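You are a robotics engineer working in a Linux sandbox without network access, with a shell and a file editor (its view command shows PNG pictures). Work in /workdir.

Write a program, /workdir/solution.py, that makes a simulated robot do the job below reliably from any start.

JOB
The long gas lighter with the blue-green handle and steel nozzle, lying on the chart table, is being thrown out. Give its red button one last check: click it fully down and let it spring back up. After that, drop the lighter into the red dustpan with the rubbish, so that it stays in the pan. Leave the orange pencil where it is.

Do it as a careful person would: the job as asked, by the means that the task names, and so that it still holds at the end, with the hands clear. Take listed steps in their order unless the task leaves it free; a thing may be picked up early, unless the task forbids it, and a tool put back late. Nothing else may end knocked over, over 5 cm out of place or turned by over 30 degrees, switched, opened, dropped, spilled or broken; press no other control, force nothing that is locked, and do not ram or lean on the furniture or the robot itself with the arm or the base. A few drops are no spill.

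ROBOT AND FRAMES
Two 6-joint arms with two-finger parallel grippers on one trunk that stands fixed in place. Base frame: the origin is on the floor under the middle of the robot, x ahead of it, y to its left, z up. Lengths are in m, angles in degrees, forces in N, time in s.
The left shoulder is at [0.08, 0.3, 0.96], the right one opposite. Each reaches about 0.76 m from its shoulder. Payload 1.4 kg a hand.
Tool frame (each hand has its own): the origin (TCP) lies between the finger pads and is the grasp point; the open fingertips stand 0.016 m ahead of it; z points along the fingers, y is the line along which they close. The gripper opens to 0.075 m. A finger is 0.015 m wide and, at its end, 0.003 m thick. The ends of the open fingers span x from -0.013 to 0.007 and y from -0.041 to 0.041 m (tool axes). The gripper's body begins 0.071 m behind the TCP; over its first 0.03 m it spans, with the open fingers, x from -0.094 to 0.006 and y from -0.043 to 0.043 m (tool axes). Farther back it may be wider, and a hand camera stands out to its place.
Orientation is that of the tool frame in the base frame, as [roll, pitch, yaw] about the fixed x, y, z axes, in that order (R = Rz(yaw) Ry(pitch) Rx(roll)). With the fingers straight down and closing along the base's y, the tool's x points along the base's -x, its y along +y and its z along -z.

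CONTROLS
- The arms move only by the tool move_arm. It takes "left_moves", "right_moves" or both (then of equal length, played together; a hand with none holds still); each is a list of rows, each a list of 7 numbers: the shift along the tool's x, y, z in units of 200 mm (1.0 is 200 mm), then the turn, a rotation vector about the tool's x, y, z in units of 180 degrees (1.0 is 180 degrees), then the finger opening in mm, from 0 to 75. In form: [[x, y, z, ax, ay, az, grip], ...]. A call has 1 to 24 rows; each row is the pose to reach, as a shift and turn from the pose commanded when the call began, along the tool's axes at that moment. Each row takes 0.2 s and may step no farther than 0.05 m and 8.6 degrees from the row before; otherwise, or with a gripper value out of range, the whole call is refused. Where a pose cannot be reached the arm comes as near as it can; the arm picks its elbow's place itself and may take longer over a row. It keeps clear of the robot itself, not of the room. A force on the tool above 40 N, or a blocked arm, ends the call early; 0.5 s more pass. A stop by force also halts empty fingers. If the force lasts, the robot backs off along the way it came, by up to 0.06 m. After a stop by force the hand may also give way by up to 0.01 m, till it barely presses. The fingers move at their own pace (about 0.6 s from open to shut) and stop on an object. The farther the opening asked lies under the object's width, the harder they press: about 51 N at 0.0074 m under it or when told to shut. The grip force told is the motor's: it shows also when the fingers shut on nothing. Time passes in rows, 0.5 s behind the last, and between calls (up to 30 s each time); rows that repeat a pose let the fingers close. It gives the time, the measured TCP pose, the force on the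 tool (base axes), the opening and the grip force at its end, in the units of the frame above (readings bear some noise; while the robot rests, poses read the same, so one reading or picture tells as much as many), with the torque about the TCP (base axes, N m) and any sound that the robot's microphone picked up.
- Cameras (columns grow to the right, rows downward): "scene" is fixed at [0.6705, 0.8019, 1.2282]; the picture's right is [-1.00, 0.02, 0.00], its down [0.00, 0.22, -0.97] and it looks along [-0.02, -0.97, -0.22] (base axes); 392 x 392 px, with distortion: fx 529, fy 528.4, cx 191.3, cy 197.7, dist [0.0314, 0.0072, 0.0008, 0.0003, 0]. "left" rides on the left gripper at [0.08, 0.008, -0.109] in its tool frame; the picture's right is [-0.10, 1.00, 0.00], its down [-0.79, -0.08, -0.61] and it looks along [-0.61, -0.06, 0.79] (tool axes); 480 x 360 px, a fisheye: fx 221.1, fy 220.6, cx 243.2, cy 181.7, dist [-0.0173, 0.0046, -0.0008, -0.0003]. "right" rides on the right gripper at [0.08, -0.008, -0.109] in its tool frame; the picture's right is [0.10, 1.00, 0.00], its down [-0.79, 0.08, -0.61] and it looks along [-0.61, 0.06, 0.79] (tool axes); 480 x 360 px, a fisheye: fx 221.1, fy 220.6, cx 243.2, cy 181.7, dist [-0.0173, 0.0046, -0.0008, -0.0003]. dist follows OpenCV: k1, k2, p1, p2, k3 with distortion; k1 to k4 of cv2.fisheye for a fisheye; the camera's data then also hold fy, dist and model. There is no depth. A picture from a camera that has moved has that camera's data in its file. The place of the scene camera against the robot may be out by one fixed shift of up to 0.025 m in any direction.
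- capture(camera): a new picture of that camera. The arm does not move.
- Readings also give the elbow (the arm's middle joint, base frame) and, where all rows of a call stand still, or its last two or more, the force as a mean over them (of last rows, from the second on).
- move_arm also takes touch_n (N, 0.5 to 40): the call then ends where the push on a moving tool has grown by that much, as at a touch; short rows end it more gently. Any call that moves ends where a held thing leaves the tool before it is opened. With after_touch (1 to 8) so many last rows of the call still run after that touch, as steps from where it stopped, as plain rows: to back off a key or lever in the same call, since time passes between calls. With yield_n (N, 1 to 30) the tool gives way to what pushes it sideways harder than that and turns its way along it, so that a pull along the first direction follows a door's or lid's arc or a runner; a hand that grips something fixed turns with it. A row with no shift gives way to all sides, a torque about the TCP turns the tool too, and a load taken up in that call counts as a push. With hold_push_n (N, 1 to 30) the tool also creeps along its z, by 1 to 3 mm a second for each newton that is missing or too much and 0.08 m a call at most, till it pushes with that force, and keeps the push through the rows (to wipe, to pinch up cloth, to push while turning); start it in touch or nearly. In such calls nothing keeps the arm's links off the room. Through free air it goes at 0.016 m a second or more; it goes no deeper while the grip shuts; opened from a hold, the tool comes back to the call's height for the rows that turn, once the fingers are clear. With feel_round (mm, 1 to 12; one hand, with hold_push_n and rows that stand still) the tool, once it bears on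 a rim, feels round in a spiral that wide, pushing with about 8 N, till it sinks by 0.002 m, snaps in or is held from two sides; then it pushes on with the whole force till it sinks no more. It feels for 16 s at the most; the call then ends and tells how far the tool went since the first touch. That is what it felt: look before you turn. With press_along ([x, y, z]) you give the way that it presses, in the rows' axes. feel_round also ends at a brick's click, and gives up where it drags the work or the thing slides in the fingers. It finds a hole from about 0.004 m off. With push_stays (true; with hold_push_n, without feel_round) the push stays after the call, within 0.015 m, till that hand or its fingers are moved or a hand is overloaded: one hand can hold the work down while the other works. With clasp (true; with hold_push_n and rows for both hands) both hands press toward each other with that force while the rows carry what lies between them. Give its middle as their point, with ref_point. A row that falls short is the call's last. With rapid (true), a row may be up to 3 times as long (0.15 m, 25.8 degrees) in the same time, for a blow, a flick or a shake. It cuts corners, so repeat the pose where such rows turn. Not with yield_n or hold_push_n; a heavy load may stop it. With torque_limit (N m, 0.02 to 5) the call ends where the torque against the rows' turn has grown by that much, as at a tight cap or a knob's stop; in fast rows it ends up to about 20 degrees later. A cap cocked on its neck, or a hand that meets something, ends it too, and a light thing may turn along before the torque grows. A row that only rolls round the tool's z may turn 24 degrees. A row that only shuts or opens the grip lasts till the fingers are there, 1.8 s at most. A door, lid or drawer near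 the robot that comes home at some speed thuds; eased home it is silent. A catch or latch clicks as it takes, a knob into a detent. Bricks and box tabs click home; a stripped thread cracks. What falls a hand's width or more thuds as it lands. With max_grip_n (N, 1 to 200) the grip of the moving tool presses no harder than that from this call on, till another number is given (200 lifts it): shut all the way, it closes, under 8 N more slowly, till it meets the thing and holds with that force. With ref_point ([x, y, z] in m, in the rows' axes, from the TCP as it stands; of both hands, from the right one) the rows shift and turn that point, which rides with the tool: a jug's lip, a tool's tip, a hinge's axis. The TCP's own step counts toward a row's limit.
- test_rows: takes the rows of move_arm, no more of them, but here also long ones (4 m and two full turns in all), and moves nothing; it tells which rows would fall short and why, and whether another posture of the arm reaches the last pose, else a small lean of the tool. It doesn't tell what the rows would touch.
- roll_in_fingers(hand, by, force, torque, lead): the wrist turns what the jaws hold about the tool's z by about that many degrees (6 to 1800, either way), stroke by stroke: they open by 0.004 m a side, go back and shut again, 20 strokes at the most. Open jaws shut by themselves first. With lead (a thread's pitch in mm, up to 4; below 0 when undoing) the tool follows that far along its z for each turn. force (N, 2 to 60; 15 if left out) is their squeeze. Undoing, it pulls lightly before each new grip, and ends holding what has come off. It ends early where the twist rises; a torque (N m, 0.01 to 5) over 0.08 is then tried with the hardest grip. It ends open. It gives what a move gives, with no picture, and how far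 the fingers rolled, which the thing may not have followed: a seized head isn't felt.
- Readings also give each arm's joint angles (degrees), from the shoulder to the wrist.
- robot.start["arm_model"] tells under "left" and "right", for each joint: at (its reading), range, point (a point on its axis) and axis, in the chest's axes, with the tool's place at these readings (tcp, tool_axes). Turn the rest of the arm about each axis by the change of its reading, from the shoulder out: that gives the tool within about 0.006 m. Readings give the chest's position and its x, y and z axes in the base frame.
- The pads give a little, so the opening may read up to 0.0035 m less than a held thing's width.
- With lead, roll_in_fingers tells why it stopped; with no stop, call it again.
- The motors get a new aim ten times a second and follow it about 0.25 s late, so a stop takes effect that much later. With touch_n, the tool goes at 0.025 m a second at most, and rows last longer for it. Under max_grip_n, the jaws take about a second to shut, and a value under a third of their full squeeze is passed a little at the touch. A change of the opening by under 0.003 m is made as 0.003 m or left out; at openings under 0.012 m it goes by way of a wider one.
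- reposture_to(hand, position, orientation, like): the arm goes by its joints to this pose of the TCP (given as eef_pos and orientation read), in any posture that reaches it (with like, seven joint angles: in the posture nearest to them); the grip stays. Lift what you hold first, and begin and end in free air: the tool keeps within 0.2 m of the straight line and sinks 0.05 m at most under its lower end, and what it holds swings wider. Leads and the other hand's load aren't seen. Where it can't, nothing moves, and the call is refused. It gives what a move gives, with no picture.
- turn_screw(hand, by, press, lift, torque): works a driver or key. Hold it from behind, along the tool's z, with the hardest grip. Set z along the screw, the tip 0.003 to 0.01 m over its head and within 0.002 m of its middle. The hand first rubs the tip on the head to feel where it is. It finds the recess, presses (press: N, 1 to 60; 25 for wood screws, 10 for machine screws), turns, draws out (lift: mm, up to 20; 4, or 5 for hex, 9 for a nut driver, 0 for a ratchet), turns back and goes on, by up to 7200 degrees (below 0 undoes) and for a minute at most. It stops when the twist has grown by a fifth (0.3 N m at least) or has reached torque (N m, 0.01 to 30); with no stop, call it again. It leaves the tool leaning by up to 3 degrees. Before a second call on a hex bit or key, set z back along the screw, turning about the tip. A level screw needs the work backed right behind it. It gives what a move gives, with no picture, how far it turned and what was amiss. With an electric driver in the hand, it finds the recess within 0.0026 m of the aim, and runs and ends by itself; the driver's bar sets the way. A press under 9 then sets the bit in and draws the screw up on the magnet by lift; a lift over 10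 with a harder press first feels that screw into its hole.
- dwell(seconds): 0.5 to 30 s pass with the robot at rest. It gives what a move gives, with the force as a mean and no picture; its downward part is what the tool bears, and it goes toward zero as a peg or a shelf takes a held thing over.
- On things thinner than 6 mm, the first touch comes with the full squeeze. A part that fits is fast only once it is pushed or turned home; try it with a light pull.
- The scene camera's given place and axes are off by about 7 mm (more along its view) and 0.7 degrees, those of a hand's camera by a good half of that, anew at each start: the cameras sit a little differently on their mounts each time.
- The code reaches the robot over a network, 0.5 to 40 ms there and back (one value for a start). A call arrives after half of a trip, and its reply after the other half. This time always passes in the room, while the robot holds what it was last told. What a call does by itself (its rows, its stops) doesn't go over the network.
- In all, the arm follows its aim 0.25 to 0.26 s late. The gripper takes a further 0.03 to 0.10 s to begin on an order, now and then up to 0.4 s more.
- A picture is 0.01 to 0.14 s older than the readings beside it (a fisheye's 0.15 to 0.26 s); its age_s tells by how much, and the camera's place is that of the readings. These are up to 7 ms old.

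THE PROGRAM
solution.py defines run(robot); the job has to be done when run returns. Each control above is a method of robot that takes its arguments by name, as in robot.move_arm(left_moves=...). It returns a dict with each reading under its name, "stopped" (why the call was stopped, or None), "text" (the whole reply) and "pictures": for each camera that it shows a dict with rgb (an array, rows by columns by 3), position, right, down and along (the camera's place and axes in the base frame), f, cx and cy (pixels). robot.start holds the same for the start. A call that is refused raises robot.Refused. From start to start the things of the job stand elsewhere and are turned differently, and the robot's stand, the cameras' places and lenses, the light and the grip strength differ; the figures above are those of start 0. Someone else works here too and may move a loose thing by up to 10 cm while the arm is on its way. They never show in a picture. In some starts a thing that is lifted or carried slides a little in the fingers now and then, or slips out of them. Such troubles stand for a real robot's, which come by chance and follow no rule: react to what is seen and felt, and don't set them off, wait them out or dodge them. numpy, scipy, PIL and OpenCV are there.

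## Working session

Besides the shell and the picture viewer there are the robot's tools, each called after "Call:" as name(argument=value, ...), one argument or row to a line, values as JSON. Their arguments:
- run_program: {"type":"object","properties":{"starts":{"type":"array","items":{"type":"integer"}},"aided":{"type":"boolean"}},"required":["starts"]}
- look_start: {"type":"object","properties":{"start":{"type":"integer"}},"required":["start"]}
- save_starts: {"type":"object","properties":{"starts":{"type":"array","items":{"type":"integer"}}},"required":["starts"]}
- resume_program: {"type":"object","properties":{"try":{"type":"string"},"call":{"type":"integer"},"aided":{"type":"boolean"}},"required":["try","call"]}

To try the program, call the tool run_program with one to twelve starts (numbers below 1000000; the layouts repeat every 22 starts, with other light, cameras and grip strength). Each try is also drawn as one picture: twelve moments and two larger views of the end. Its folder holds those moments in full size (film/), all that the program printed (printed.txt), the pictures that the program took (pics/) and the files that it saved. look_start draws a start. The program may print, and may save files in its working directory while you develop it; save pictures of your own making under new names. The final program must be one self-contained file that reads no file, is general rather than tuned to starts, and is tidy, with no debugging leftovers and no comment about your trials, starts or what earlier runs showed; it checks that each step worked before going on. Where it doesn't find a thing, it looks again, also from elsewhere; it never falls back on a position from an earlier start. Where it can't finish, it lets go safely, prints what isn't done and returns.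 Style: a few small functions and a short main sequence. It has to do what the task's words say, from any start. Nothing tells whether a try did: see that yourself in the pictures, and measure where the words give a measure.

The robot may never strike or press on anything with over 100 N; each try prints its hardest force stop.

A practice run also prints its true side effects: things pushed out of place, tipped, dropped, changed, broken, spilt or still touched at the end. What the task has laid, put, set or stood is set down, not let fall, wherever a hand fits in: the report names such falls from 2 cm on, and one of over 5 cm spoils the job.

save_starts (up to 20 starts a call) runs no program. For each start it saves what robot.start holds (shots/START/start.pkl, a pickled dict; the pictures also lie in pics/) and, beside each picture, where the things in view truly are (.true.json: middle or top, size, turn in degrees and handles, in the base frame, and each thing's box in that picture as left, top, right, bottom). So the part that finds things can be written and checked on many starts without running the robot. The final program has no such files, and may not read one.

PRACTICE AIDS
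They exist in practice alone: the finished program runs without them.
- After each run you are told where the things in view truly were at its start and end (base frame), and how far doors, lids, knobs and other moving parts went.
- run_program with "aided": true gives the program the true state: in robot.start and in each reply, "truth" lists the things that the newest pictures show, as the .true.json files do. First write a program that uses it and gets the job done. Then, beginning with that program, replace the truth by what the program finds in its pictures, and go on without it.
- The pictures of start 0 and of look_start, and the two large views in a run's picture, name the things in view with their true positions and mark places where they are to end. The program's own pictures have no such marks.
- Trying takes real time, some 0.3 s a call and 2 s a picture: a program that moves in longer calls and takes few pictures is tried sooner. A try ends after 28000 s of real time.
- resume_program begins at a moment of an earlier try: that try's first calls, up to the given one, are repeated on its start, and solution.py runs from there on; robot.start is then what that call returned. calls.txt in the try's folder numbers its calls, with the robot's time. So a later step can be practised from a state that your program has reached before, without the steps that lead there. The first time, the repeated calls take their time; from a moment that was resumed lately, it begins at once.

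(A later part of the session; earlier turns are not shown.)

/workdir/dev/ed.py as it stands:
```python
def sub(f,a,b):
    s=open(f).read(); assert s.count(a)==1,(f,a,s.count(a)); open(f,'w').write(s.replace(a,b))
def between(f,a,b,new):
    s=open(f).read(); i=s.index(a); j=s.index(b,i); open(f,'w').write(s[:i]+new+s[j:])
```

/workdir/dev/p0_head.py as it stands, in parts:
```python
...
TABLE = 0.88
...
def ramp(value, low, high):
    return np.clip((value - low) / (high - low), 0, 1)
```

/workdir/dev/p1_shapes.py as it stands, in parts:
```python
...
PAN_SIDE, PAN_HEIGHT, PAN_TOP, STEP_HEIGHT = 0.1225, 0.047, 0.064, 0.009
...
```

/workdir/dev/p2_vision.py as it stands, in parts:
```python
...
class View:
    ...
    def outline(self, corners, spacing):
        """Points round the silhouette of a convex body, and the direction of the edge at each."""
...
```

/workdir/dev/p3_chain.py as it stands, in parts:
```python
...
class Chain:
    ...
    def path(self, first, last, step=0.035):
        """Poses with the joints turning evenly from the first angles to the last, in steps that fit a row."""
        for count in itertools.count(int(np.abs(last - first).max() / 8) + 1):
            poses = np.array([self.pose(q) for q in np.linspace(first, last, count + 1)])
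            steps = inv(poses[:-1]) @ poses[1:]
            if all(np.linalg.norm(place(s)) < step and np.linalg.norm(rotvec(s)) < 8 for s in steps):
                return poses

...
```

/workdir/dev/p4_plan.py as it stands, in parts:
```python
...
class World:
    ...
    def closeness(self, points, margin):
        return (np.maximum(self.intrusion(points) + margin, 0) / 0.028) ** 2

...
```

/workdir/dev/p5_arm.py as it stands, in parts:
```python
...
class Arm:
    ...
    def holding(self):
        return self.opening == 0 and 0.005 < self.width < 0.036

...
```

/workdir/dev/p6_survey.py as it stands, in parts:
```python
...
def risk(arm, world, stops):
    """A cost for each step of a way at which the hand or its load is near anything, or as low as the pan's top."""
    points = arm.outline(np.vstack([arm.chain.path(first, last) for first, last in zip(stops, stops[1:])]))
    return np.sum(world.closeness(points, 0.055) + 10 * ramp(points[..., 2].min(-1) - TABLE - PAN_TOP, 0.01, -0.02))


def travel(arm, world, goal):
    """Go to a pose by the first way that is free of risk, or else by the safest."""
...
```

```bash
cd /workdir/dev; cat p2b_room.py p3_chain.py p4_plan.py
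```

```text
def mark_table(view, things):
    """Add masks of the bare table top, known by its tint round the things on it, of clutter and of the redder rim."""
    ring = np.vstack([place(thing) + disc(radius, 40) for thing in things for radius in (0.04, 0.08, 0.16)])
    tints, clear = view.colour("tint", ring)
    wooden = tints[(clear > 0.5) & (np.abs(tints[:, 0] - tints[:, 1] - 0.32) < 0.1) & (tints[:, 0] < 0.86)]
    green, blue = np.moveaxis(view.masks["tint"] - np.median(wooden if len(wooden) else tints, 0), -1, 0)
    bare = ramp(np.abs(green), 0.065, 0.035) * ramp(np.abs(blue), 0.11, 0.07)
    view.masks.update(bare=bare, clutter=cv2.dilate(1 - bare, np.ones((9, 9))),
                      rim=ramp(green, -0.02, -0.06) * ramp(blue, -0.02, -0.08))


def find_edge(view, things):
    """The visible length and the pose of the table's front edge, its x pointing across the table."""
    heading, distance = lattice(range(-70, 71, 2), np.arange(0.25, 0.66, 0.005)).T
    edges = about("z", heading) @ frame(np.outer(distance, [1, 0, 0]) + TABLE * UP)
    places = carry(inv(edges), [place(thing) for thing in things])
    edges = edges @ frame(places.mean(1) * [0, 1, 0])
    strip = lattice([0], np.linspace(-0.5, 0.5, 41), [0])[:, None] + lattice((0.006, 0.016, 0.03), [0], [0])
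    top = view.share("bare", carry(edges[:, None], strip))
    rim = view.share("rim", carry(edges[:, None], strip * [-1, 1, 1]))
    lengths = (top * rim).mean(-1) * (np.abs(places[..., 0] - 0.22) < 0.23).all(1)
    return lengths.max(), edges[lengths.argmax()]


def find_radio(view, edge):
    """The likeness and the place of the best match for a yellow upright on a dark foot."""
    spots = carry(edge, lattice(np.arange(0.1, 0.4, 0.01), np.arange(-0.7, 0.7, 0.01), [0]))
    faces = spots[:, None] - 0.03 * unit((spots[:, None] - place(view.pose)) * [1, 1, 0])
    body, foot = (faces + np.outer(heights, UP) for heights in ((0.05, 0.07, 0.09, 0.11, 0.13), (0.005, 0.02)))
    likeness = view.share("yellow", body) * (1 + view.share("dark", foot) - view.share("yellow", foot))
    return likeness.max(), spots[likeness.argmax()]


# ---------------------------------------------------------------- kinematics

class Chain:
    """One arm in closed form. Joints: swivel, lift, elbow, wrist pitch, wrist yaw and roll, in degrees."""

    LOW = np.array([-110, -60, 15, -72, -87, -118])
    HIGH = np.array([110, 110, 158, 101, 87, 118])

    def __init__(self, model, chest):
        points = np.array(model["point"]) + chest
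        self.base = np.array([*points[0][:2], points[1][2]])
        self.offset = np.linalg.norm(points[1] - self.base)
        axis = unit(np.array(model["axis"][6]))
        wrist = points[6] + axis * dot(points[5] - points[6], axis)
        self.links = np.linalg.norm(np.diff([points[1], points[3], points[4], wrist], axis=0), axis=1)
        self.wrist = np.array(model["tool_axes"]) @ (wrist - chest - model["tcp"])

    def joints(self, pose):
        """The joints for tool poses; the elbow reads 0 where the pose is out of reach."""
        upper, fore, last = self.links
        wrist = carry(pose, [self.wrist])[..., 0, :] - self.base
        out = unit(wrist * [1, 1, 0])
        left = np.cross(UP, out)
        x, y, z = (pose[..., :3, k] for k in range(3))
        link = unit(z - left * dot(z, left)[..., None])
        hinge = np.cross(link, left)
        reach = wrist - last * link - self.offset * out
        r, h = dot(reach, out), reach[..., 2]
        elbow = np.arccos(np.clip((r * r + h * h - upper ** 2 - fore ** 2) / (2 * upper * fore), -1, 1))
        lift = np.arctan2(r, h) - np.arctan2(fore * np.sin(elbow), upper + fore * np.cos(elbow))
        pitch = (np.arctan2(dot(link, out), link[..., 2]) - lift - elbow + np.pi) % (2 * np.pi) - np.pi
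        return np.degrees(np.stack([np.radians(bearing(out)), lift, elbow, pitch, np.arcsin(dot(z, left)),
                                    np.arctan2(dot(y, hinge), -dot(x, hinge))], -1))

    def pose(self, joints):
        swivel, lift, elbow, pitch, yaw, roll = joints
        pose = frame(self.base, [0, 0, swivel]) @ frame([self.offset, 0, 0])
        for angle, length in zip((lift, elbow, pitch), self.links):
            pose = pose @ about("y", angle) @ frame(length * UP)
        return pose @ about("x", -yaw) @ about("z", roll) @ frame(-self.wrist)

    def slack(self, pose):
        """Degrees left to the nearest joint limit; a nearly straight elbow counts as one."""
        joints = self.joints(pose)
        return np.minimum(joints - self.LOW, self.HIGH - joints).min(-1)

    def nearest(self, pose):
        """The joints for a pose; if it is out of reach, those that keep its place and come closest in turn."""
        joints = self.joints(pose)
        if self.slack(pose) > 0:
            return joints

        def miss(angles):
            error = inv(pose) @ self.pose(angles)
            return np.r_[1000 * place(error), rotvec(error)]

        return least_squares(miss, np.clip(joints, self.LOW + 1, self.HIGH - 1), bounds=(self.LOW, self.HIGH)).x

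    def lifted(self, pose, height):
        """The pose raised straight up, leaning as a turn of the shoulder would make it, so that it stays in reach."""
        away = unit((carry(pose, [self.wrist])[..., 0, :] - self.base) * [1, 1, 0])
        angle = np.degrees(height / dot(place(pose) - self.base, away))
        return frame(place(pose) + height * UP, np.cross(away, UP) * angle[..., None]) @ frame(-place(pose)) @ pose

    def path(self, first, last, step=0.035):
        """Poses with the joints turning evenly from the first angles to the last, in steps that fit a row."""
        for count in itertools.count(int(np.abs(last - first).max() / 8) + 1):
            poses = np.array([self.pose(q) for q in np.linspace(first, last, count + 1)])
            steps = inv(poses[:-1]) @ poses[1:]
            if all(np.linalg.norm(place(s)) < step and np.linalg.norm(rotvec(s)) < 8 for s in steps):
                return poses

    def sinking(self, joints):
        """How far the fingertips sink for each joint's turn, in metres a radian."""
        heights = [carry(self.pose(joints + step), [FINGERTIP])[0, 2] for step in 0.01 * np.eye(7, 6)]
        return (heights[6] - np.array(heights[:6])) / np.radians(0.01)


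# ---------------------------------------------------------------- planning

FINGERS_DOWN = about("y", 180)
HOVER = 0.08
JAWS_APART, JAWS_OPEN = 0.046, 0.075
HANDLE_PLACES, NOZZLE_PLACES = (-0.03, 0.005, 0.035), (0.1, 0.145)
INSTRUMENT_DEPTH, INSTRUMENT_HEIGHT = 0.345, 0.17
RADIO_RADIUS, RADIO_HEIGHT = 0.06, 0.29
RELAY_COST = 5


def filled(corners, spacing):
    """Points on all lines between the corners, thinned to the given spacing."""
    shares = np.linspace(0, 1, 9)[:, None, None, None]
    points = np.vstack([corners, (corners[:, None] * shares + corners[None] * (1 - shares)).reshape(-1, 3)])
    return points[np.unique(np.round(points / spacing), axis=0, return_index=True)[1]]


@functools.cache
def hand_points(opening):
    """Points that stand for the gripper, its camera and the wrist in clearance checks."""
    parts = hand_parts(opening)
    camera = lattice([0.074, 0.1], [-0.018, 0.018], [-0.105, -0.133])
    stalk = lattice(np.linspace(0, 0.07, 5), [0], [-0.115])
    tips = np.vstack([blade[blade[:, 2] > 0] for blade in parts[:2]])
    return np.vstack([tips, camera, stalk] + [filled(blade, 0.012) for blade in parts[:2]]
                     + [filled(part, 0.03) for part in parts[2:]])


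def wrist_motor(chain, pose):
    """Points on the motor that stands out from the wrist."""
    wrist = carry(pose, [chain.wrist])
    left = np.cross(UP, unit((wrist - chain.base) * [1, 1, 0]))
    out = unit(np.cross(pose[..., None, :3, 2], left))
    ring = lattice([0.1], [-0.033, 0.033], [-0.033, 0.033])
    return wrist + out * ring[:, :1] + left * ring[:, 1:2] + np.cross(out, left) * ring[:, 2:]


LIGHTER_POINTS = np.vstack([lattice(np.linspace(-0.058, 0.058, 9), [-0.012, 0.012], [-0.01, 0.01]),
                            lattice(np.linspace(0.07, NOZZLE_END, 12), [0], [0])])


class World:
    """Where things are, as last seen, and a picture of the whole table. The radio's place counts from the pan's."""

    def __init__(self):
        self.lighter = self.pan = self.edge = self.radio = self.overview = None
        self.landed = False

    def middle(self):
        """The place to look at: between the things, or straight ahead while neither has been seen."""
        known = [place(pose) for pose in (self.lighter, self.pan) if pose is not None]
        return np.mean(known or [[0.7, 0, TABLE]], 0)

    def depth(self, points):
        """How far points lie behind the table's front edge."""
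        return (points - place(self.edge)) @ self.edge[:3, 0]

    def pan_heights(self, points, margin):
        """The pan's height under each point, all its parts being wider by the margin."""
        x, y = np.moveaxis(((points - place(self.pan)) @ self.pan[:3, :3])[..., :2], -1, 0)
        y = np.abs(y)
        footprint = (x > PAN_BACK - margin) & (x < PAN_LIP + margin) & (y < PAN_SIDE + margin)
        hollow = (x > PAN_BACK + 0.012 + margin) & (y < PAN_SIDE - 0.003 - margin)
        grip = (x > PAN_GRIP - margin) & (x < PAN_BACK + 0.012 + margin) & (y < 0.013 + margin)
        floor = np.where(x > PAN_STEP - margin, STEP_HEIGHT, 0.002)
        wall = np.interp(x - margin, [PAN_KNEE, PAN_LIP], [PAN_HEIGHT, 0])
        return np.where(grip, PAN_TOP, footprint * np.where(hollow, floor, np.maximum(wall, floor)))

    def intrusion(self, points):
        """How far a set of points reaches into the space kept round the instruments and the radio."""
        height = points[..., 2] - TABLE
        depths = np.full(height.shape, -1.0)
        if self.edge is not None:
            depths = np.minimum(self.depth(points) - INSTRUMENT_DEPTH, height - INSTRUMENT_HEIGHT)
        if self.radio is not None and self.pan is not None:
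            distance = np.linalg.norm((points - place(self.pan) - self.radio)[..., :2], axis=-1)
            depths = np.maximum(depths, np.minimum(RADIO_RADIUS - distance, RADIO_HEIGHT - height))
        return depths.max(-1)

    def closeness(self, points, margin):
        return (np.maximum(self.intrusion(points) + margin, 0) / 0.028) ** 2

    def gap(self, points, margin):
        """The least height of a set of points over the things under them; below 0 also where they intrude."""
        gaps = points[..., 2] - TABLE - (0 if self.pan is None else self.pan_heights(points, margin))
        return np.where(self.intrusion(points) > -margin, -0.05, gaps.min(-1))


def body(chain, poses, opening):
    return np.concatenate([carry(poses, hand_points(opening)), wrist_motor(chain, poses)], -2)


def strain(chain, poses):
    """A cost for coming near the joints' limits; infinite beyond them."""
    slack = chain.slack(poses)
    return np.where(slack > 3, 2 * ramp(slack, 15, 3) ** 2, np.inf)


def crowding(world, chain, poses, opening):
    """A cost for coming near other things, at the poses and on the way down to them; infinite for a hit."""
    points, hovering = (body(chain, some, opening) for some in (poses, chain.lifted(poses, HOVER)))
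    bulk = points[..., np.r_[hand_points(opening)[:, 2] < -0.02, [True] * 4], :]
    cost = sum(price * (world.gap(points, margin) < 0) for margin, price in ((0.008, 3), (0.016, 1), (0.028, 0.5)))
    cost = cost + 8 * ramp(world.gap(bulk, 0.004), 0.025, 0.005) ** 2 + 2 * world.closeness(hovering, 0.03)
    return np.where((world.gap(points, 0.002) < 0) | (world.gap(hovering, 0.004) < 0), np.inf, cost)


def cheapest(costs, extra, count=1):
    """Indices and totals of the best candidates, working out the dear extra cost only as far as needed."""
    order = np.argsort(costs)[:min(np.isfinite(costs).sum(), 3000)]
    totals = np.full(len(order), np.inf)
    for first in range(0, len(order), 150):
        batch = order[first:first + 150]
        if costs[batch[0]] > np.sort(totals)[:count][-1]:
            break
        totals[first:first + 150] = costs[batch] + extra(batch)
    best = [k for k in np.argsort(totals)[:count] if np.isfinite(totals[k])]
    return order[best], totals[best]


def ground_frame(lighter):
    """The lighter's frame turned about its length so that z is as near as can be to straight up."""
    pose = lighter.copy()
    pose[:3, 1] = unit(np.cross(UP, pose[:3, 0]))
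    pose[:3, 2] = np.cross(pose[:3, 0], pose[:3, 1])
    return pose


def plan_press(world, chain):
    """The cost and the tool's pose, in the lighter's frame, for the shut fingertips on the button."""
    yaw, pitch, roll = lattice(range(0, 360, 15), range(-36, 37, 6), range(-60, 61, 6)).T
    poses = about("z", yaw) @ about("x", roll) @ about("y", pitch) @ FINGERS_DOWN
    down = -poses[:, 2, :3]
    contact = FINGERTIP + np.clip(5 * down, -1, 1) * [0.004, 0.002, 0]
    poses[:, :3, 3] = BUTTON - (poses[:, :3, :3] @ contact[..., None])[..., 0]
    tools = world.lighter @ poses
    costs = ((pitch / 20) ** 2 + (roll / 20) ** 2 + strain(chain, tools)
             + 0.8 * np.sin(np.radians(yaw)) ** 2 + 0.8 * np.sin(np.radians(yaw / 2)) ** 2)

    def extra(batch):
        x, y, z = np.moveaxis(carry(poses[batch], hand_points(0)[hand_points(0)[:, 2] < -0.02]), -1, 0)
        on_lighter = (np.abs(y) < 0.025) & (x > -0.07) & (z < np.where(x > 0.07, 0.02, 0.03))
        return crowding(world, chain, tools[batch], 0) + np.where(on_lighter.any(-1), np.inf, 0)

    best, total = cheapest(costs, extra)
    return (total[0], poses[best[0]]) if len(best) else (np.inf, None)


def grasps(x):
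    """Tool poses at a place along the lighter, in its ground frame, and their costs: a row of rolls for each hold."""
    on_nozzle = x > HANDLE[0]
    pitches, rolls = ((-36, -27, -18), (-7, 0, 7)) if on_nozzle else (range(-36, 37, 9), range(-35, 36, 7))
    flip, pitch, roll = lattice((0, 180), pitches, rolls).T
    poses = about("x", roll) @ about("z", flip) @ about("y", pitch) @ FINGERS_DOWN
    poses[:, :3, 3] = [x, 0, 0] - poses[:, :3, 2] * [0.007, FINGERTIP[2], 0]
    tips = carry(poses, lattice([-0.005, 0.007], [-0.026, 0.026], [FINGERTIP[2]]))
    depth = 0.008 + 0.0038 * np.maximum(ramp(np.abs(roll), 0, 21), on_nozzle)
    imbalance = 80 * x if on_nozzle else ((x - 0.005) / 0.028) ** 2
    costs = imbalance + (pitch / 28) ** 2 + (roll / 14) ** 2 + (roll / 13) ** 4
    return raised(poses, -depth - tips[..., 2].min(-1)).reshape(-1, len(rolls), 4, 4), costs.reshape(-1, len(rolls))


def plan_grasps(world, chain, places):
    """The cost and the best tool pose of each hold that the arm can take on the lighter as it lies."""
    for poses, costs in map(grasps, places):
        tools = ground_frame(world.lighter) @ poses
        costs += strain(chain, tools)
        in_reach = np.isfinite(costs)
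        costs[in_reach] += crowding(world, chain, tools[in_reach], JAWS_APART)
        yield from ((row.min(), rolls[row.argmin()]) for row, rolls in zip(costs, poses) if np.isfinite(row.min()))


def gripped(grasp):
    """The tool in the lighter's frame once the pads lie flat on the handle, with z on the side of the wrist."""
    lighter = inv(grasp)
    x = unit(lighter[:3, 0] * [1, 0, 1])
    z = np.cross(x, [0, 1, 0]) * -np.sign(x[0])
    lighter[:3] = np.transpose([x, np.cross(z, x), z, place(lighter) * [1, 0, 1]])
    return inv(lighter)


def misplacement(poses):
    """How badly the lighter lies at these poses in the pan's frame: near or over its walls, or out over the lip."""
    butt, neck, tip, middle = np.moveaxis(carry(poses, lattice([-0.052, 0.052, NOZZLE_END, 0.068], [0], [0])), -2, 0)
    cost = (np.hypot(middle[..., 0], middle[..., 1]) / 0.05) ** 2
    for point, radius in ((butt, 0.016), (neck, 0.016), (tip, 0.005)):
        room = np.minimum(PAN_SIDE - 0.003 - np.abs(point[..., 1]), point[..., 0] - PAN_BACK - 0.012) - radius
        front = (PAN_LIP if point is tip else PAN_STEP - radius) - point[..., 0]
        cost = cost + (np.minimum(room - 0.018, 0) / 0.009) ** 2 + (np.minimum(front - 0.005, 0) / 0.018) ** 2
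    return cost


@functools.cache
def pan_spots():
    """Good poses for the lighter in the pan's frame, a few for each direction, and their costs."""
    spots = []
    for yaw in range(0, 360, 6):
        poses = frame(lattice(np.arange(-0.06, 0.07, 0.01), np.arange(-0.08, 0.09, 0.01), [0.014]), [0, 0, yaw])
        poses = poses @ frame([-0.068, 0, 0])
        costs = misplacement(poses)
        spots += [(poses[k], costs[k]) for k in np.argsort(costs)[[0, 1, 2, 4, 6, 9, 13, 18, 24]] if costs[k] < 20]
    return np.array([pose for pose, _ in spots]), np.array([cost for _, cost in spots])


def plan_release(world, chain, hold, spots=None):
    """The cost and the tool's pose for letting go, in the pan or at other spots, with a hold from `gripped`."""
    poses, spot_costs = spots or (world.pan @ pan_spots()[0], pan_spots()[1])
    pitch, roll = lattice(range(-30, 31, 10), range(-80, 81, 10)).T
    leans = about("y", pitch) @ about("x", roll)
    leans[:, 0, 3] = np.where(pitch > 0, NOZZLE_END, -0.1) * (1 - leans[:, 0, 0])  # it will fall about its lower end
    clear = np.concatenate([carry(leans, LIGHTER_POINTS), carry(leans @ hold, hand_points(JAWS_APART))], 1)
    rise = np.maximum(-0.010 - clear[..., 2].min(-1), 0)
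    lighters = (poses[:, None] @ raised(leans, rise)).reshape(-1, 4, 4)
    rise = np.tile(rise, len(poses))
    tools = lighters @ hold
    costs = (spot_costs[:, None] + (pitch / 25) ** 2 + (roll / 45) ** 2).ravel()
    costs += (rise / 0.02) ** 2 + strain(chain, tools)
    extra_rise = np.zeros(len(costs))

    def extra(batch):
        bulk = body(chain, tools[batch], JAWS_APART)
        low = np.minimum(world.gap(bulk, 0.012) - 0.003, world.gap(carry(lighters[batch], LIGHTER_POINTS), 0.003))
        extra_rise[batch] = more = np.maximum(-low, 0)
        final = raised(tools[batch], more)
        arriving = carry(chain.lifted(final, HOVER + 0.02) @ inv(hold), LIGHTER_POINTS)
        return (((rise[batch] + more) ** 2 - rise[batch] ** 2) / 0.02 ** 2 + crowding(world, chain, final, JAWS_APART)
                + world.closeness(arriving, 0.03) + np.where(chain.slack(final) > 3, 0, np.inf))

    best, total = cheapest(costs, extra)
    if len(best): k=best[0]; globals()['DBG']=[float(x) for x in (round(spot_costs[k//len(pitch)],1),pitch[k%len(pitch)],roll[k%len(pitch)],round((rise[k]+extra_rise[k])*1000))] #dbg
    return (total[0], raised(tools[best[0]], extra_rise[best[0]])) if len(best) else (np.inf, None)


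def table_spots(world, arms):
    """Free poses for the lighter on the table, and the cost of bringing it to the pan from each."""
    grid = lattice(np.arange(0.06, 0.2, 0.025), np.arange(-0.3, 0.31, 0.025), range(0, 360, 15))
    spots = world.edge @ frame(grid * [1, 1, 0] + 0.014 * UP, grid * [0, 0, 1])
    points = carry(spots, LIGHTER_POINTS)
    spots = spots[(world.gap(points, 0.035) > 0.003) & (world.depth(points).min(-1) > 0.04)]
    onward = np.full(len(spots), np.inf)
    holds = [(poses[costs < 10], costs[costs < 10]) for x in HANDLE_PLACES for poses, costs in zip(*grasps(x))]
    for arm, (poses, costs) in itertools.product(arms, holds):
        letting_go, _ = plan_release(world, arm.chain, gripped(poses[costs.argmin()]))
        totals = costs + strain(arm.chain, spots[:, None] @ poses) + letting_go
        better = np.flatnonzero(totals.min(-1) < onward)
        hands = body(arm.chain, spots[better] @ poses[totals[better].argmin(-1)], JAWS_APART)
        onward[better] = np.minimum(onward[better], totals[better].min(-1) + 6 * (world.gap(hands, 0.03) < 0))
    footprint = lattice(np.linspace(-0.07, 0.2, 16), [-0.025, 0, 0.025], [-0.014])
    costs = RELAY_COST + onward + 20 * world.overview.share("clutter", carry(spots, footprint))
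    best = np.argsort(costs)[:900]
    return spots[best], costs[best]


def plan_carry(world, arms, options):
    """Of options (cost, arm, grasp), the best arm, grasp and pose for letting go: in the pan, or on the way there."""
    best = np.inf, None, None, None
    for relay in (False, True):
        spots = table_spots(world, arms) if relay else None
        for cost, arm, grasp in sorted(options, key=lambda option: option[0]):
            if cost + relay * RELAY_COST < best[0]:
                more, release = plan_release(world, arm.chain, gripped(grasp), spots)
                if cost + more < best[0]: keep = arm.name, relay, cost + more, cost, 'spot/pitch/roll/rise', DBG, 'tilts', np.degrees(np.arccos(-grasp[2, 2])), np.degrees(np.arccos(-release[2, 2])), 'x', 1000 * grasp[0, 3], 'roll', np.degrees(np.arcsin(grasp[2, 1])) #dbg
                best = min(best, (cost + more, arm, grasp, release), key=lambda plan: plan[0])
        if best[0] < 2 * RELAY_COST:
            break
    if best[1] is None:
        raise Trouble("no hand can bring the lighter to the pan")
    note('CARRY plan', *keep) #dbg
    return best[1:]
```

```bash
cd /workdir/dev; cat p5_arm.py p6_survey.py p7_job.py p9_debug.py
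```

```text
# ---------------------------------------------------------------- the arms

class Arm:
    """One arm. `aim` is its joints as commanded, `joints` as read, `held` the tool in the held lighter's frame."""

    PLAY = np.array([0.18, 0.75, 0.33, 0.2, 0.27, 0.23])
    STIFFNESS = np.array([75, 73, 77, 15, 10, 10])
    OPEN_TIPS = np.array([[0.0065, -0.0394, 0.016], [0.0065, 0.0394, 0.016]])

    def __init__(self, robot, name):
        self.robot, self.name, self.clicked = robot, name, False
        self.chain = Chain(robot.start["arm_model"][name], np.array(robot.start["chest position"]))
        self.read(robot.start)
        self.opening, self.aim, self.held = JAWS_OPEN, self.joints, None
        self.parking = self.lookout(self.chain.base * [1, 2, 1] + [0.8, 0, 0], reach=0.26)
        self.mount = inv(self.pose) @ View(robot.start["pictures"][name]).pose

    def read(self, reply):
        turn = Rotation.from_euler("xyz", reply[f"{self.name}_orientation"], degrees=True)
        self.pose = frame(reply[f"{self.name}_eef_pos"], np.degrees(turn.as_rotvec()))
        self.joints = self.chain.joints(self.pose)
        self.force = np.array(reply[f"{self.name}_wrist_force"])
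        self.width = reply[f"{self.name}_gripper_width"]
        self.stopped = reply.get("stopped")
        self.clicked |= "click" in str(reply.get("heard"))
        LOG.append(('read', self.name, {k: v for k, v in reply.items() if k != 'pictures'})) #dbg

    def play(self, poses):
        """Shift the command as from the first of these poses to the others, till the arm is stopped."""
        for first in range(0, len(poses) - 1, 24):
            steps = inv(poses[first]) @ poses[first + 1:first + 25]
            rows = [np.r_[place(step) / 0.2, rotvec(step) / 180, 1000 * self.opening].tolist() for step in steps]
            self.read(self.robot.move_arm(**{f"{self.name}_moves": rows}))
            if self.stopped:
                self.aim = self.joints
                note('STOPPED', self.stopped) #dbg
                return

    def command(self, joints, step=0.035):
        before = self.aim, self.joints #dbg
        poses, self.aim = self.chain.path(self.aim, joints, step), joints
        self.play(poses)
        LOG.append(('cmd', self.name, *before, joints, self.joints, self.force)) #dbg

    def move(self, goal, step=0.035):
        """Go to a pose, aiming beyond it by the play that friction leaves in each joint."""
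        joints = self.chain.nearest(goal)
        way, error = np.sign(joints - self.joints), np.abs(joints - self.joints)
        advance = np.maximum(way * (joints - self.aim) + self.PLAY, 0.7 * error)
        stay = np.clip(self.aim, joints - 2 * self.PLAY, joints + 2 * self.PLAY)
        self.command(np.where(error > 0.1, self.aim + way * advance, stay), step)
        if self.stopped:
            raise Trouble(f"the {self.name} arm was stopped ({self.stopped})")

    def check_aim(self):
        """In free air the readings lie close to the command; if they do not, the robot has changed the command."""
        if np.abs(self.aim - self.joints).max() > 5:
            note('REANCHOR', self.aim - self.joints) #dbg
            self.aim = self.joints

    def settle(self, goal, within=0.002):
        """Go gently to a pose and correct what is left. False if something holds the hand up."""
        for _ in range(3):
            self.move(goal, 0.015)
            error = place(self.pose - goal)
            note('settle', _, 1000 * error, 'slack', round(float(self.chain.slack(goal))), self.force) #dbg
            if error[2] > 0.014 or np.linalg.norm(error * [1, 1, 0.6]) < within:
                break
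        return error[2] <= 0.009

    def rise(self, height):
        self.move(self.chain.lifted(self.pose, height), 0.015)

    def fingers(self, opening):
        if opening != self.opening:
            self.opening = opening
            self.play(np.array([np.eye(4)] * 3))

    def holding(self):
        return self.opening == 0 and 0.005 < self.width < 0.036

    def look(self):
        self.read(self.robot.dwell(seconds=0.5))
        return self.view(self.robot.capture(camera=self.name)["pictures"][self.name])

    def view(self, picture):
        view = View(picture)
        view.pose, view.tool = self.pose @ self.mount, self.pose
        for part in hand_parts(self.width):
            view.hide(carry(self.pose, part))
        LOG.append(('view', self.name, picture, view.pose, self.pose, self.width)) #dbg
        return view

    def calibrate(self, views):
        """Shift the camera's mount so that the open fingertips lie where the pictures show them."""
        view, tips = views[0], carry(views[0].tool, self.OPEN_TIPS)

        def miss(millimetres, seen):
            return (view.pixels(tips - view.pose[:3, :3] @ millimetres / 1000) - seen).ravel()

        for some in [views] + [[one] for one in views]:
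            fit = least_squares(miss, np.zeros(3), args=(fingertips(some, view.pixels(tips)),))
            note('calib', self.name, fit.x, fit.fun) #dbg
            if np.abs(fit.fun).max() < 1.4 and np.linalg.norm(fit.x) < 22:
                self.mount = self.mount @ frame(fit.x / 1000)
                return

    def lookout(self, target, turn=0, reach=0.35):
        """A high pose near the body from which the camera sees the table round a target, or to one side of it."""
        swivel = frame(self.chain.base, [0, 0, np.clip(bearing(target - self.chain.base), -45, 45)])
        pose = swivel @ frame([reach, 0, 0.16], [0, -32, 0]) @ FINGERS_DOWN
        wrist = frame(carry(pose, [self.chain.wrist])[0])
        return wrist @ about("z", turn) @ inv(wrist) @ pose

    def outline(self, poses):
        """Points of the hand and of what it holds, at these poses of the tool."""
        points = body(self.chain, poses, self.opening)
        return np.concatenate([points, carry(poses @ inv(self.held), LIGHTER_POINTS)], -2) if self.holding() else points


# ---------------------------------------------------------------- getting about

CHANGEABLE = ("lighter", "pan", "overview", "landed")


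def routes(arm, goal):
    """Ways to a pose as lists of joint angles: level ones at several heights, then ones with a detour."""
    chain, lowest = arm.chain, TABLE + PAN_TOP + (0.04 if arm.holding() else 0.016)
    levels = [[chain.nearest(chain.lifted(pose, max(level - arm.outline(pose)[:, 2].min(), 0)))
               for pose in (arm.pose, goal)] for level in lowest + np.array([0, 0.025, 0.055, 0.09])]
    yield from levels
    for first, last in levels:
        if arm.holding():
            detours = [np.r_[first[:5], last[5]], np.r_[last[:5], first[5]]]
        else:
            detours = [chain.nearest(arm.lookout(place(pose))) for pose in (arm.pose, goal)]
        detours += [(first + last) / 2 + swivel * np.eye(6)[0] for swivel in (-8, 8)]
        yield from ([first, detour, last] for detour in detours)


def risk(arm, world, stops):
    """A cost for each step of a way at which the hand or its load is near anything, or as low as the pan's top."""
    points = arm.outline(np.vstack([arm.chain.path(first, last) for first, last in zip(stops, stops[1:])]))
    return np.sum(world.closeness(points, 0.055) + 10 * ramp(points[..., 2].min(-1) - TABLE - PAN_TOP, 0.01, -0.02))


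def travel(arm, world, goal):
    """Go to a pose by the first way that is free of risk, or else by the safest."""
    tried = []
    for stops in routes(arm, goal):
        tried.append((risk(arm, world, stops) + len(tried) / 8, stops))
        if tried[-1][0] <= len(tried) / 8:
            break
    _, stops = min(tried, key=lambda route: route[0])
    note('travel', arm.name, len(tried), _, arm.chain.nearest(goal)) #dbg
    for stop in [arm.chain.pose(joints) for joints in stops] + [goal]:
        arm.check_aim()
        if not alike(arm.pose, stop, 0.006, 2):
            arm.move(stop)


def make_room(arm, arms, world):
    """Park the other arm, unless it holds the lighter."""
    for other in arms:
        if other is not arm and not other.holding() and not alike(other.pose, other.parking, 0.04, 10):
            travel(other, world, other.parking)


def overviews(arms, world):
    """Pictures of the table from one place after another. A hand that holds the lighter stays where it is."""
    for turn in (0, 35, -35):
        for arm in sorted(arms, key=lambda arm: np.linalg.norm(arm.chain.base - world.middle())):
            if not arm.holding():
                make_room(arm, arms, world)
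                travel(arm, world, arm.lookout(world.middle(), turn))
                arm.fingers(JAWS_OPEN)
                yield arm.look()
    make_room(None, arms, world)
    yield View(arms[0].robot.capture(camera="scene")["pictures"]["scene"])


def findings(view, world):
    """What a picture shows, as names with merits and values; a merit over 1 is beyond doubt."""
    lighter, pan = find_both(view)
    together = 0.3 * bool(lighter and pan and min(lighter.merit, pan.merit) > 1)
    sightings = {name: sighting for name, sighting in (("lighter", lighter), ("pan", pan)) if sighting}
    for name, sighting in sightings.items():
        yield name, sighting.merit + together, sighting.level
    if lighter and pan:
        yield "landed", 0.15 + min(lighter.merit, pan.merit), in_pan(pan.pose, lighter.pose)
    if sightings and view.fisheye:
        things = [sighting.level for sighting in sightings.values()]
        mark_table(view, things)
        length, edge = find_edge(view, things)
        likeness, radio = find_radio(view, edge)
        note('room', length, 1000 * place(edge) @ edge[:3, 0], bearing(edge[:3, 0]), 'radio', likeness, 1000 * radio) #dbg
        if length > 0.08:
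            yield "edge", length / 0.2, edge
        if length > 0.08 and likeness > 1.2 and pan:
            yield "radio", 0.32 * likeness / np.hypot(*(radio - place(view.pose))[:2]), radio - place(pan.level)
        if lighter:
            view.hide_lighter(lighter.pose)
            yield "overview", lighter.merit + together, view


def survey(arms, world, needs, views=()):
    """Look from more and more places till the things needed have been seen well."""
    merits = dict.fromkeys(needs, 0)
    for batch in itertools.chain([views], ([view] for view in overviews(arms, world))):
        for name, merit, value in itertools.chain(*(findings(view, world) for view in batch)):
            if merit > merits.get(name, np.inf):
                merits[name] = merit
                setattr(world, name, value)
        if min(merits.values()) > 1:
            break
    for name in ("lighter", "pan", "edge", "overview"):
        if merits.get(name) == 0:
            raise Trouble(f"the {name} is nowhere to be seen")


def get_ready(arms, world):
    """Raise the hands, set their cameras right and take in the table."""
    scene = View(arms[0].robot.start["pictures"]["scene"])
    world.lighter, world.pan = (sighting and sighting.level for sighting in find_both(scene))
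    views = []
    for arm in arms:
        first = arm.view(arm.robot.start["pictures"][arm.name])
        arm.move(raised(arm.pose, 0.06))
        arm.move(arm.lookout(world.middle()))
        views.append(arm.look())
        arm.calibrate([views[-1], first])
        views[-1].pose = arm.pose @ arm.mount
        arm.move(arm.parking)
    survey(arms, world, ("lighter", "pan", "edge", "radio", "overview"), views)


def line_up(arms, world, planner):
    """Bring a hand over the lighter, planning anew till it lies where the plan has it."""
    for _ in range(4):
        arm, offset, opening = planner(arms, world)
        planned = world.lighter
        make_room(arm, arms, world)
        arm.fingers(opening)
        travel(arm, world, arm.chain.lifted(planned @ offset, HOVER))
        lighter, pan = find_both(arm.look())
        if not lighter:
            break
        world.lighter, shift = lighter.level, place(lighter.level - planned)
        if pan and pan.merit > 0.9:
            world.pan = pan.level
        elif np.linalg.norm(shift) < 0.045:
            world.pan = frame(shift * [1, 1, 0]) @ world.pan  # so small a shift is the camera's, and holds for both
        if alike(planned, world.lighter, 0.02, 7):
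            return arm, offset, lighter.pose
    raise Trouble("the lighter is not where it was")


def descend(arm, lighter, offset, heights):
    """Come down towards a pose in the lighter's frame, getting right above it at each height."""
    for height in heights:
        for _ in range(3):
            if not arm.settle(arm.chain.lifted(lighter @ offset, height)):
                raise Trouble("something is in the hand's way")
            lighter = follow_lighter(arm.look(), lighter)
            note('tip', height, 1000 * carry(inv(lighter) @ arm.pose, [FINGERTIP])[0], 'want', 1000 * carry(offset, [FINGERTIP])[0]) #dbg
            if np.hypot(*place(arm.pose - lighter @ offset)[:2]) < 0.0028:
                break
    return lighter


# ---------------------------------------------------------------- the click

FIRST_PRESS, FIRM_PRESS, HARDEST_PRESS = 18, 22, 32


def upright(lighter):
    return lighter[2, 2] > 0.8


def choose_press(arms, world):
    """The shut fingertips on the button or, if the lighter lies on its side, the open fingers round it."""
    if upright(world.lighter):
        plans = [(*plan_press(world, arm.chain), arm, 0) for arm in arms]
    else:
        plans = [(cost, inv(world.lighter) @ ground_frame(world.lighter) @ grasp, arm, JAWS_APART)
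                 for arm in arms for cost, grasp in plan_grasps(world, arm.chain, BUTTON[:1])]
    cost, offset, arm, opening = min(plans, key=lambda plan: plan[0], default=[None] * 4)
    if offset is None:
        raise Trouble("the button is out of reach")
    note('PRESS plan', arm.name, cost, 'tilt', np.degrees(np.arccos(-offset[2, 2])), 'yaw', bearing(-offset[:3, 0])) #dbg
    return arm, offset, opening


def bear_down(arm):
    """Press straight down, by bending each joint as such a force would, till well past the click or off the button."""
    rest, bend = arm.aim, np.degrees(arm.chain.sinking(arm.joints) / arm.STIFFNESS)
    newtons, enough, lowest = 0, HARDEST_PRESS, arm.pose[2, 3] - 0.025
    while newtons < 1.5 * HARDEST_PRESS and arm.force[2] < enough and arm.pose[2, 3] > lowest and not arm.stopped:
        newtons += np.clip(enough + 1 - arm.force[2], 2, 7) if newtons else FIRST_PRESS
        arm.command(rest + newtons * bend, 0.008)
        note('bear', newtons, arm.force, 1000 * place(arm.pose), arm.clicked) #dbg
        if arm.clicked:
            enough = np.clip(arm.force[2] + 5, FIRM_PRESS, enough)


def press(arm, goal):
    arm.move(raised(goal, -0.003), 0.005)
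    note('CONTACT', 1000 * place(arm.pose - goal), arm.force) #dbg
    rest = arm.aim
    bear_down(arm)
    arm.command(rest, 0.01)


def pinch(arm, goal):
    arm.settle(goal)
    arm.fingers(0)
    arm.fingers(JAWS_APART)


def click(arms, world):
    """Push the button fully down, which its click bears out, and take the hand off it."""
    arm, offset, lighter = line_up(arms, world, choose_press)
    lighter = descend(arm, lighter, offset, (0.035, 0.016))
    arm.clicked = False
    (press if upright(world.lighter) else pinch)(arm, lighter @ offset)
    arm.rise(0.02)
    arm.rise(HOVER - 0.02)
    if not arm.clicked:
        raise Trouble("the button did not click")


# ---------------------------------------------------------------- the disposal

def choose_grasp(arms, world):
    """The grasp that is best together with the way of letting go that it leads to; never one on the button."""
    places = (HANDLE_PLACES if upright(world.lighter) else HANDLE_PLACES[:2]) + NOZZLE_PLACES
    options = [(cost, arm, grasp) for arm in arms for cost, grasp in plan_grasps(world, arm.chain, places)]
    arm, grasp, _ = plan_carry(world, arms, options)
    return arm, inv(world.lighter) @ ground_frame(world.lighter) @ grasp, JAWS_APART


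def look_past_load(arm):
    """Measure how the lighter sits in the fingers, and give the picture with the lighter masked out."""
    view = arm.look()
    if not arm.holding():
        raise Trouble("the lighter is not in the fingers")
    arm.held = inv(follow_held(view, arm.pose @ inv(arm.held))) @ arm.pose
    view.hide_lighter(arm.pose @ inv(arm.held))
    note('hold', arm.width * 1000, 1000 * place(gripped(arm.held)), rotvec(gripped(arm.held) @ inv(FINGERS_DOWN))) #dbg
    return view


def pick_up(arms, world):
    arm, offset, lighter = line_up(arms, world, choose_grasp)
    lighter = descend(arm, lighter, offset, (0.035, 0.012))
    arm.settle(lighter @ offset)
    arm.held = inv(lighter) @ ground_frame(lighter) @ gripped(inv(ground_frame(lighter)) @ arm.pose)
    note('before grip', 1000 * place(inv(lighter) @ arm.pose), 1000 * place(offset), arm.force) #dbg
    arm.fingers(0)
    if not arm.holding():
        arm.fingers(JAWS_APART)
        raise Trouble("the fingers missed the handle")
    arm.rise(0.04)
    look_past_load(arm)
    return arm


def line_up_release(arm, arms, world):
    """Carry the lighter over its place and give the tool's goal, planning anew if it slid or the pan is elsewhere."""
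    for _ in range(4):
        hold, planned = gripped(arm.held), world.pan
        goal = plan_carry(world, arms, [(0, arm, hold)])[2]
        travel(arm, world, arm.chain.lifted(goal, HOVER))
        view = look_past_load(arm)
        if in_pan(planned, goal @ inv(hold)):
            pan = follow_pan(view, planned)
            world.pan, goal = levelled(pan, frame()), pan @ inv(planned) @ goal
        if alike(hold, gripped(arm.held), 0.008, 8) and alike(planned, world.pan, 0.02, 7):
            return goal
    raise Trouble("the lighter does not keep still over the pan")


def release(arm, goal):
    if not arm.settle(arm.chain.lifted(goal, 0.025), 0.005):
        raise Trouble("something is in the lighter's way")
    arm.settle(goal, 0.005)
    arm.fingers(JAWS_APART)
    arm.move(arm.chain.lifted(arm.pose @ frame([0, 0, -0.03]), 0.02), 0.01)
    arm.rise(HOVER - 0.02)


def seen_in_pan(arm, world):
    lighter = find(arm.look(), LIGHTER)
    return bool(lighter) and lighter.merit > 1 and in_pan(world.pan, lighter.level)


def throw_out(arms, world):
    """Move the lighter till it is seen lying in the pan; it may be set down on the way for a better grasp."""
    for _ in range(5):
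        if world.landed:
            return make_room(None, arms, world)
        arm = next(filter(Arm.holding, arms), None) or pick_up(arms, world)
        goal = line_up_release(arm, arms, world)
        release(arm, goal)
        world.landed = in_pan(world.pan, goal @ inv(arm.held)) and seen_in_pan(arm, world)
        if not world.landed:
            survey(arms, world, CHANGEABLE)
    raise Trouble("the lighter does not come to lie in the pan")


# ---------------------------------------------------------------- the job

def back_off(arms):
    for arm in arms:
        if arm.opening == 0 and not arm.holding():
            arm.fingers(JAWS_APART)
        height = arm.pose[2, 3] - TABLE
        if height < HOVER:
            arm.rise(HOVER + 0.02 - height)


def attempt(step, arms, world, tries):
    """Do a step; after any trouble, back off, take a new look at the table and begin the step again."""
    for count in range(1, tries + 1):
        try:
            if count > 1:
                back_off(arms)
                survey(arms, world, ["pan"] if any(map(Arm.holding, arms)) else CHANGEABLE)
            return step(arms, world)
        except Trouble as trouble: #dbg
            note('TROUBLE', trouble) #dbg
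            if count == tries: #dbg
                raise #dbg
        except Trouble:
            if count == tries:
                raise


def let_go(arms, world):
    """Set down what is held on whatever lies under it, and take the hands away."""
    for arm in filter(Arm.holding, arms):
        arm.command(arm.chain.nearest(raised(arm.pose, -max(world.gap(arm.outline(arm.pose), 0.005), 0))), 0.01)
        arm.fingers(JAWS_APART)
    with contextlib.suppress(Trouble):
        back_off(arms)


def run(robot):
    arms, world = [Arm(robot, name) for name in ("left", "right")], World()
    to_do = ["click the lighter's button", "drop the lighter into the dustpan"]
    try:
        get_ready(arms, world)
        attempt(click, arms, world, 5)
        to_do.pop(0)
        attempt(throw_out, arms, world, 8)
    except (Trouble, robot.Refused) as trouble:
        print(f"Not done: {'; '.join(to_do)}. Reason: {trouble}.")
        let_go(arms, world)


_run = run
def run(robot):
    import pickle, traceback, time
    globals()['ROBOT'] = robot
    t0 = time.process_time()
    try:
        _run(robot)
    except Exception:
        note(traceback.format_exc()); print(traceback.format_exc()[-600:])
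    pickle.dump(LOG, open('log.pkl', 'wb'))
    open('notes.txt', 'w').write('\n'.join(e[1] for e in LOG if e[0] == 'note') + '\n')
    print('cpu', round(time.process_time() - t0))
```

```bash
cd /workdir/dev; cp -r p*.py bak2/ 2>/dev/null; mkdir -p bak3; cp p*.py bak3/; cat t40.py; cat ed.py; cat load.py; ls /workdir; ls /workdir/* | head -50
```

```text
exec(open('t7.py').read().split("def one(s)")[0])
class Fake(Arm):
    def move(self,goal,step=0.035):
        q=self.chain.nearest(goal); self.track.append(self.outline(self.chain.path(self.joints,q))); self.aim=self.joints=q; self.pose=self.chain.pose(q)
def one(s):
    w=world_of(s); arms=[Fake(types.SimpleNamespace(start=d),h) for h in('left','right')]
    radio=np.array([9,9,0]) if w.radio is None else w.radio+place(w.pan); lines=[]
    for k in range(3):
        arm,G,R=plan_carry(w,arms,[(c,a,g) for a in arms for c,g in plan_grasps(w,a.chain,HANDLE_PLACES+NOZZLE_PLACES)])
        plan=LOG[-1][1]; line=f'{s:2d} '+plan[11:].replace('spot/pitch/roll/rise ','').replace('.00','').split('tilts')[0].ljust(44)+'x'+plan.split(' x')[1][:4]
        for held,a,b in ((1,arm.chain.lifted(ground_frame(w.lighter)@G,0.04),arm.chain.lifted(R,HOVER)),(0,arm.chain.lifted(R,HOVER),arm.parking)):
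            arm.opening,arm.width,arm.held=(0,0.027,gripped(G)) if held else (JAWS_APART,0.046,None)
            arm.aim=arm.joints=arm.chain.nearest(a); arm.pose=arm.chain.pose(arm.joints); arm.track=[]; travel(arm,w,b)
            P=np.vstack(arm.track).reshape(-1,3); lo=P[P[:,2]<TABLE+.27]; j=np.minimum(w.depth(P)-.345,P[:,2]-TABLE-.17).argmax()
            line+=f" | r{1000*np.linalg.norm((lo-radio)[:,:2],axis=1).min():3.0f} d{1000*w.depth(P[j]):3.0f} h{1000*(P[j,2]-TABLE):3.0f} n{sum(map(len,arm.track)):2d}"+(f" top{1000*(np.vstack(arm.track)[...,2].min(-1).max()-TABLE):3.0f}" if held else '')
        lines.append(line)
        if 'True' not in plan: break
        w.lighter=levelled(R@inv(gripped(G)),LIGHTER.rests[0])
    return '\n'.join(lines)
if __name__=='__main__':
    with mp.Pool(2) as P: print('\n'.join(P.map(one,range(22),1)))
def sub(f,a,b):
    s=open(f).read(); assert s.count(a)==1,(f,a,s.count(a)); open(f,'w').write(s.replace(a,b))
def between(f,a,b,new):
    s=open(f).read(); i=s.index(a); j=s.index(b,i); open(f,'w').write(s[:i]+new+s[j:])
import time
for _f in "p0_head.py p1_shapes.py p2_vision.py p2b_room.py p3_chain.py p4_plan.py p5_arm.py p6_survey.py p7_job.py".split(): exec(compile(open('/workdir/dev/'+_f).read(),_f,'exec'))
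from util import *
def toolpose(r,h):
    return frame(r[h+'_eef_pos'],np.degrees(Rotation.from_euler('xyz',r[h+'_orientation'],degrees=True).as_rotvec()))
def true_lighter(t):
    return frame(t['centre'],[0,0,t['yaw']])@frame([-0.0675,0,0])
def true_pan(t):
    return frame([*t['centre'][:2],TABLE],[0,0,t['yaw']])@frame([0.0415,0,0])
def draw(view,items,k=2,box=None):
    im=view.rgb.astype(np.uint8).copy(); im[view.clear<.5]=im[view.clear<.5]//2+np.array([0,0,50],np.uint8)
    im=cv2.resize(im,None,fx=k,fy=k,interpolation=cv2.INTER_CUBIC)
    for thing,pose in items:
        for part in thing.parts:
            pts,edge,n,found,seen=edges_near(view,pose,part,2.5)
            for u,f in zip(view.pixels(carry(pose,pts)),found):
                cv2.circle(im,tuple(np.clip((u+.5)*k-.5,-99,9999).round().astype(int).tolist()),1,(0,255,0) if f else (255,0,255),-1)
        if thing is LIGHTER:
            u=view.pixels(carry(pose,[[NOZZLE_END,0,0]]))[0]; cv2.circle(im,tuple(np.clip((u+.5)*k-.5,-99,9999).round().astype(int).tolist()),3,(255,255,0),1)
    if box: im=im[box[1]*k:box[3]*k,box[0]*k:box[2]*k]
    return im
__pycache__
dev
pics
runs
shots
solution.py
start0
tbl.py
/workdir/solution.py
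/workdir/tbl.py

/workdir/__pycache__:
solution.cpython-313.pyc

/workdir/dev:
ba.py
bak0
bak1
bak2
bak3
base0.py
bench.py
brief.sh
btn.py
build.sh
cam.py
clr.py
cmdlog.py
col.py
e1.py
e2.py
e40.py
e41.py
e42.py
e43.py
e44.py
e45.py
e46.py
e47.py
ed.py
fin.py
kin.py
lagfit.py
lagfit2.py
lagfit3.py
lastviews.py
load.py
lv.py
moved.py
p0_head.py
p1_shapes.py
p2_vision.py
p2b_room.py
p3_chain.py
p4_plan.py
p5_arm.py
p6_survey.py
p7_job.py
```

```bash
cd /workdir/dev; time python t40.py > /tmp/t40_a.txt; cat /tmp/t40_a.txt; ls /workdir/runs | tail -12
```

```text
 0 left False 3.63 0.48 (0.80 -10 50 15)       x 6.1 | r302 d305 h136 n21 top112 | r338 d275 h129 n20
 1 left False 3.67 0.44 (0.80 -10 40 15)       x 7.1 | r270 d319 h136 n16 top105 | r263 d282 h214 n22
 2 right False 6.72 2.31 (0.80 -10 0 10)       x 0.8 | r175 d393 h194 n15 top102 | r175 d296 h216 n20
 3 right False 4.04 2.05 (0.80 0 20 6)         x 0.8 | r12360 d341 h144 n18 top107 | r12680 d325 h212 n15
 4 left True 9.37 0.75 (8.40 0 -20 5)          x 6.1 | r377 d184 h127 n12 top105 | r402 d162 h264 n16
 4 right False 3.35 1.99 (0.80 0 10 2)         x 0.8 | r105 d299 h127 n26 top115 | r133 d194 h207 n16
 5 left False 15.54 2.06 (7.80 -10 40 15)      x 37. | r11895 d332 h157 n25 top116 | r11911 d342 h164 n15
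 6 right False 7.80 2.80 (3 0 40 14)           x 39. | r133 d362 h150 n16 top101 | r146 d312 h135 n20
 7 right False 5.79 2.80 (2 0 30 11)           x 39. | r130 d342 h150 n15 top101 | r139 d316 h158 n19
 8 left True 22.34 0.93 (21.30 0 -10 2)        x 8.1 | r565 d215 h 84 n18 top103 | r654 d111 h257 n16
 8 left True 13.73 0.22 (11.90 -10 40 15)      x 3.9 | r156 d280 h219 n31 top126 | r247 d130 h286 n25
 8 right False 6.91 1.56 (0.80 -10 70 27)      x 37. | r109 d308 h161 n15 top104 | r150 d295 h152 n24
 9 left False 7.80 1.39 (1.50 -10 60 28)       x 36. | r154 d288 h186 n32 top195 | r219 d264 h243 n24
10 left False 5.17 1.36 (2 0 -40 12)           x 8.1 | r246 d331 h160 n30 top128 | r277 d273 h167 n21
11 left True 8.45 0.41 (8 0 0 0)               x 7.1 | r339 d220 h239 n16 top 99 | r330 d151 h305 n18
11 right False 3.04 0.93 (0.80 0 30 11)        x 1.8 | r155 d357 h143 n25 top103 | r153 d276 h207 n19
12 right False 2.31 0.93 (0.80 0 10 3)         x 8.1 | r137 d307 h132 n18 top 96 | r137 d302 h201 n16
13 left True 11.61 1.65 (9.30 0 30 10)         x 0.8 | r164 d181 h226 n14 top103 | r235 d130 h169 n26
13 right False 4.14 1.28 (0.80 0 40 12)        x 2.8 | r112 d362 h140 n16 top105 | r144 d256 h199 n20
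14 left False 5.48 0.93 (0.80 -30 0 28)        x 1.8 | r133 d242 h239 n16 top103 | r245 d178 h269 n23
15 left False 2.60 0.41 (1.40 0 30 11)         x 7.1 | r270 d299 h133 n21 top125 | r281 d291 h200 n19
16 left True 13.17 2.80 (10.40 0 0 0)          x 39. | r408 d259 h 86 n15 top103 | r448 d147 h267 n16
16 right False 7.11 3.66 (2.10 0 0 0)          x -33 | r158 d362 h160 n16 top103 | r117 d211 h193 n14
17 left False 8.54 2.08 (2 10 -50 27)          x 38. | r198 d295 h127 n20 top127 | r265 d277 h148 n22
18 right False 6.02 2.80 (0.80 0 30 11)        x 39. | r 71 d361 h147 n16 top103 | r 78 d317 h139 n20
19 right False 2.31 0.93 (0.80 0 10 3)         x 8.1 | r128 d304 h133 n15 top 96 | r128 d299 h201 n17
20 left False 4.44 1.63 (0.80 -10 50 15)       x 37. | r182 d256 h188 n28 top165 | r249 d215 h145 n21
21 right False 3.57 1.65 (0.80 0 -10 3)        x 0.8 | r153 d411 h153 n20 top106 | r153 d321 h207 n19
020_start126
020_start127
020_start130
020_start140
021_start145
021_start150
021_start153
021_start156
021_start157
021_start159
021_start162
021_start165
real	1m3.029s
user	1m59.177s
sys	0m3.950s
```

```bash
cd /workdir/dev; python - <<'E'
from ed import *
between('p6_survey.py','def risk(','def travel(','''def risk(arm, world, stops):
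    """A cost for each step of a way that is near anything, as low as the pan's top, or too high for a load to fall."""
    points = arm.outline(np.vstack([arm.chain.path(first, last) for first, last in zip(stops, stops[1:])]))
    height = points[..., 2].min(-1) - TABLE
    return np.sum(world.closeness(points, 0.055) + 10 * ramp(height - PAN_TOP, 0.01, -0.02)
                  + arm.holding() * ramp(height, 0.125, 0.225))


''')
sub('p4_plan.py','''    for relay in (False, True):
''','''    for relay in (False, True) if options else ():
''')
E
python t40.py > /tmp/t40_b.txt; diff /tmp/t40_a.txt /tmp/t40_b.txt
```

```text
13c13
<  9 left False 7.80 1.39 (1.50 -10 60 28)       x 36. | r154 d288 h186 n32 top195 | r219 d264 h243 n24
---
>  9 left False 7.80 1.39 (1.50 -10 60 28)       x 36. | r154 d287 h126 n34 top107 | r219 d264 h243 n24
27c27
< 20 left False 4.44 1.63 (0.80 -10 50 15)       x 37. | r182 d256 h188 n28 top165 | r249 d215 h145 n21
---
> 20 left False 4.44 1.63 (0.80 -10 50 15)       x 37. | r182 d247 h117 n32 top109 | r249 d215 h145 n21
```

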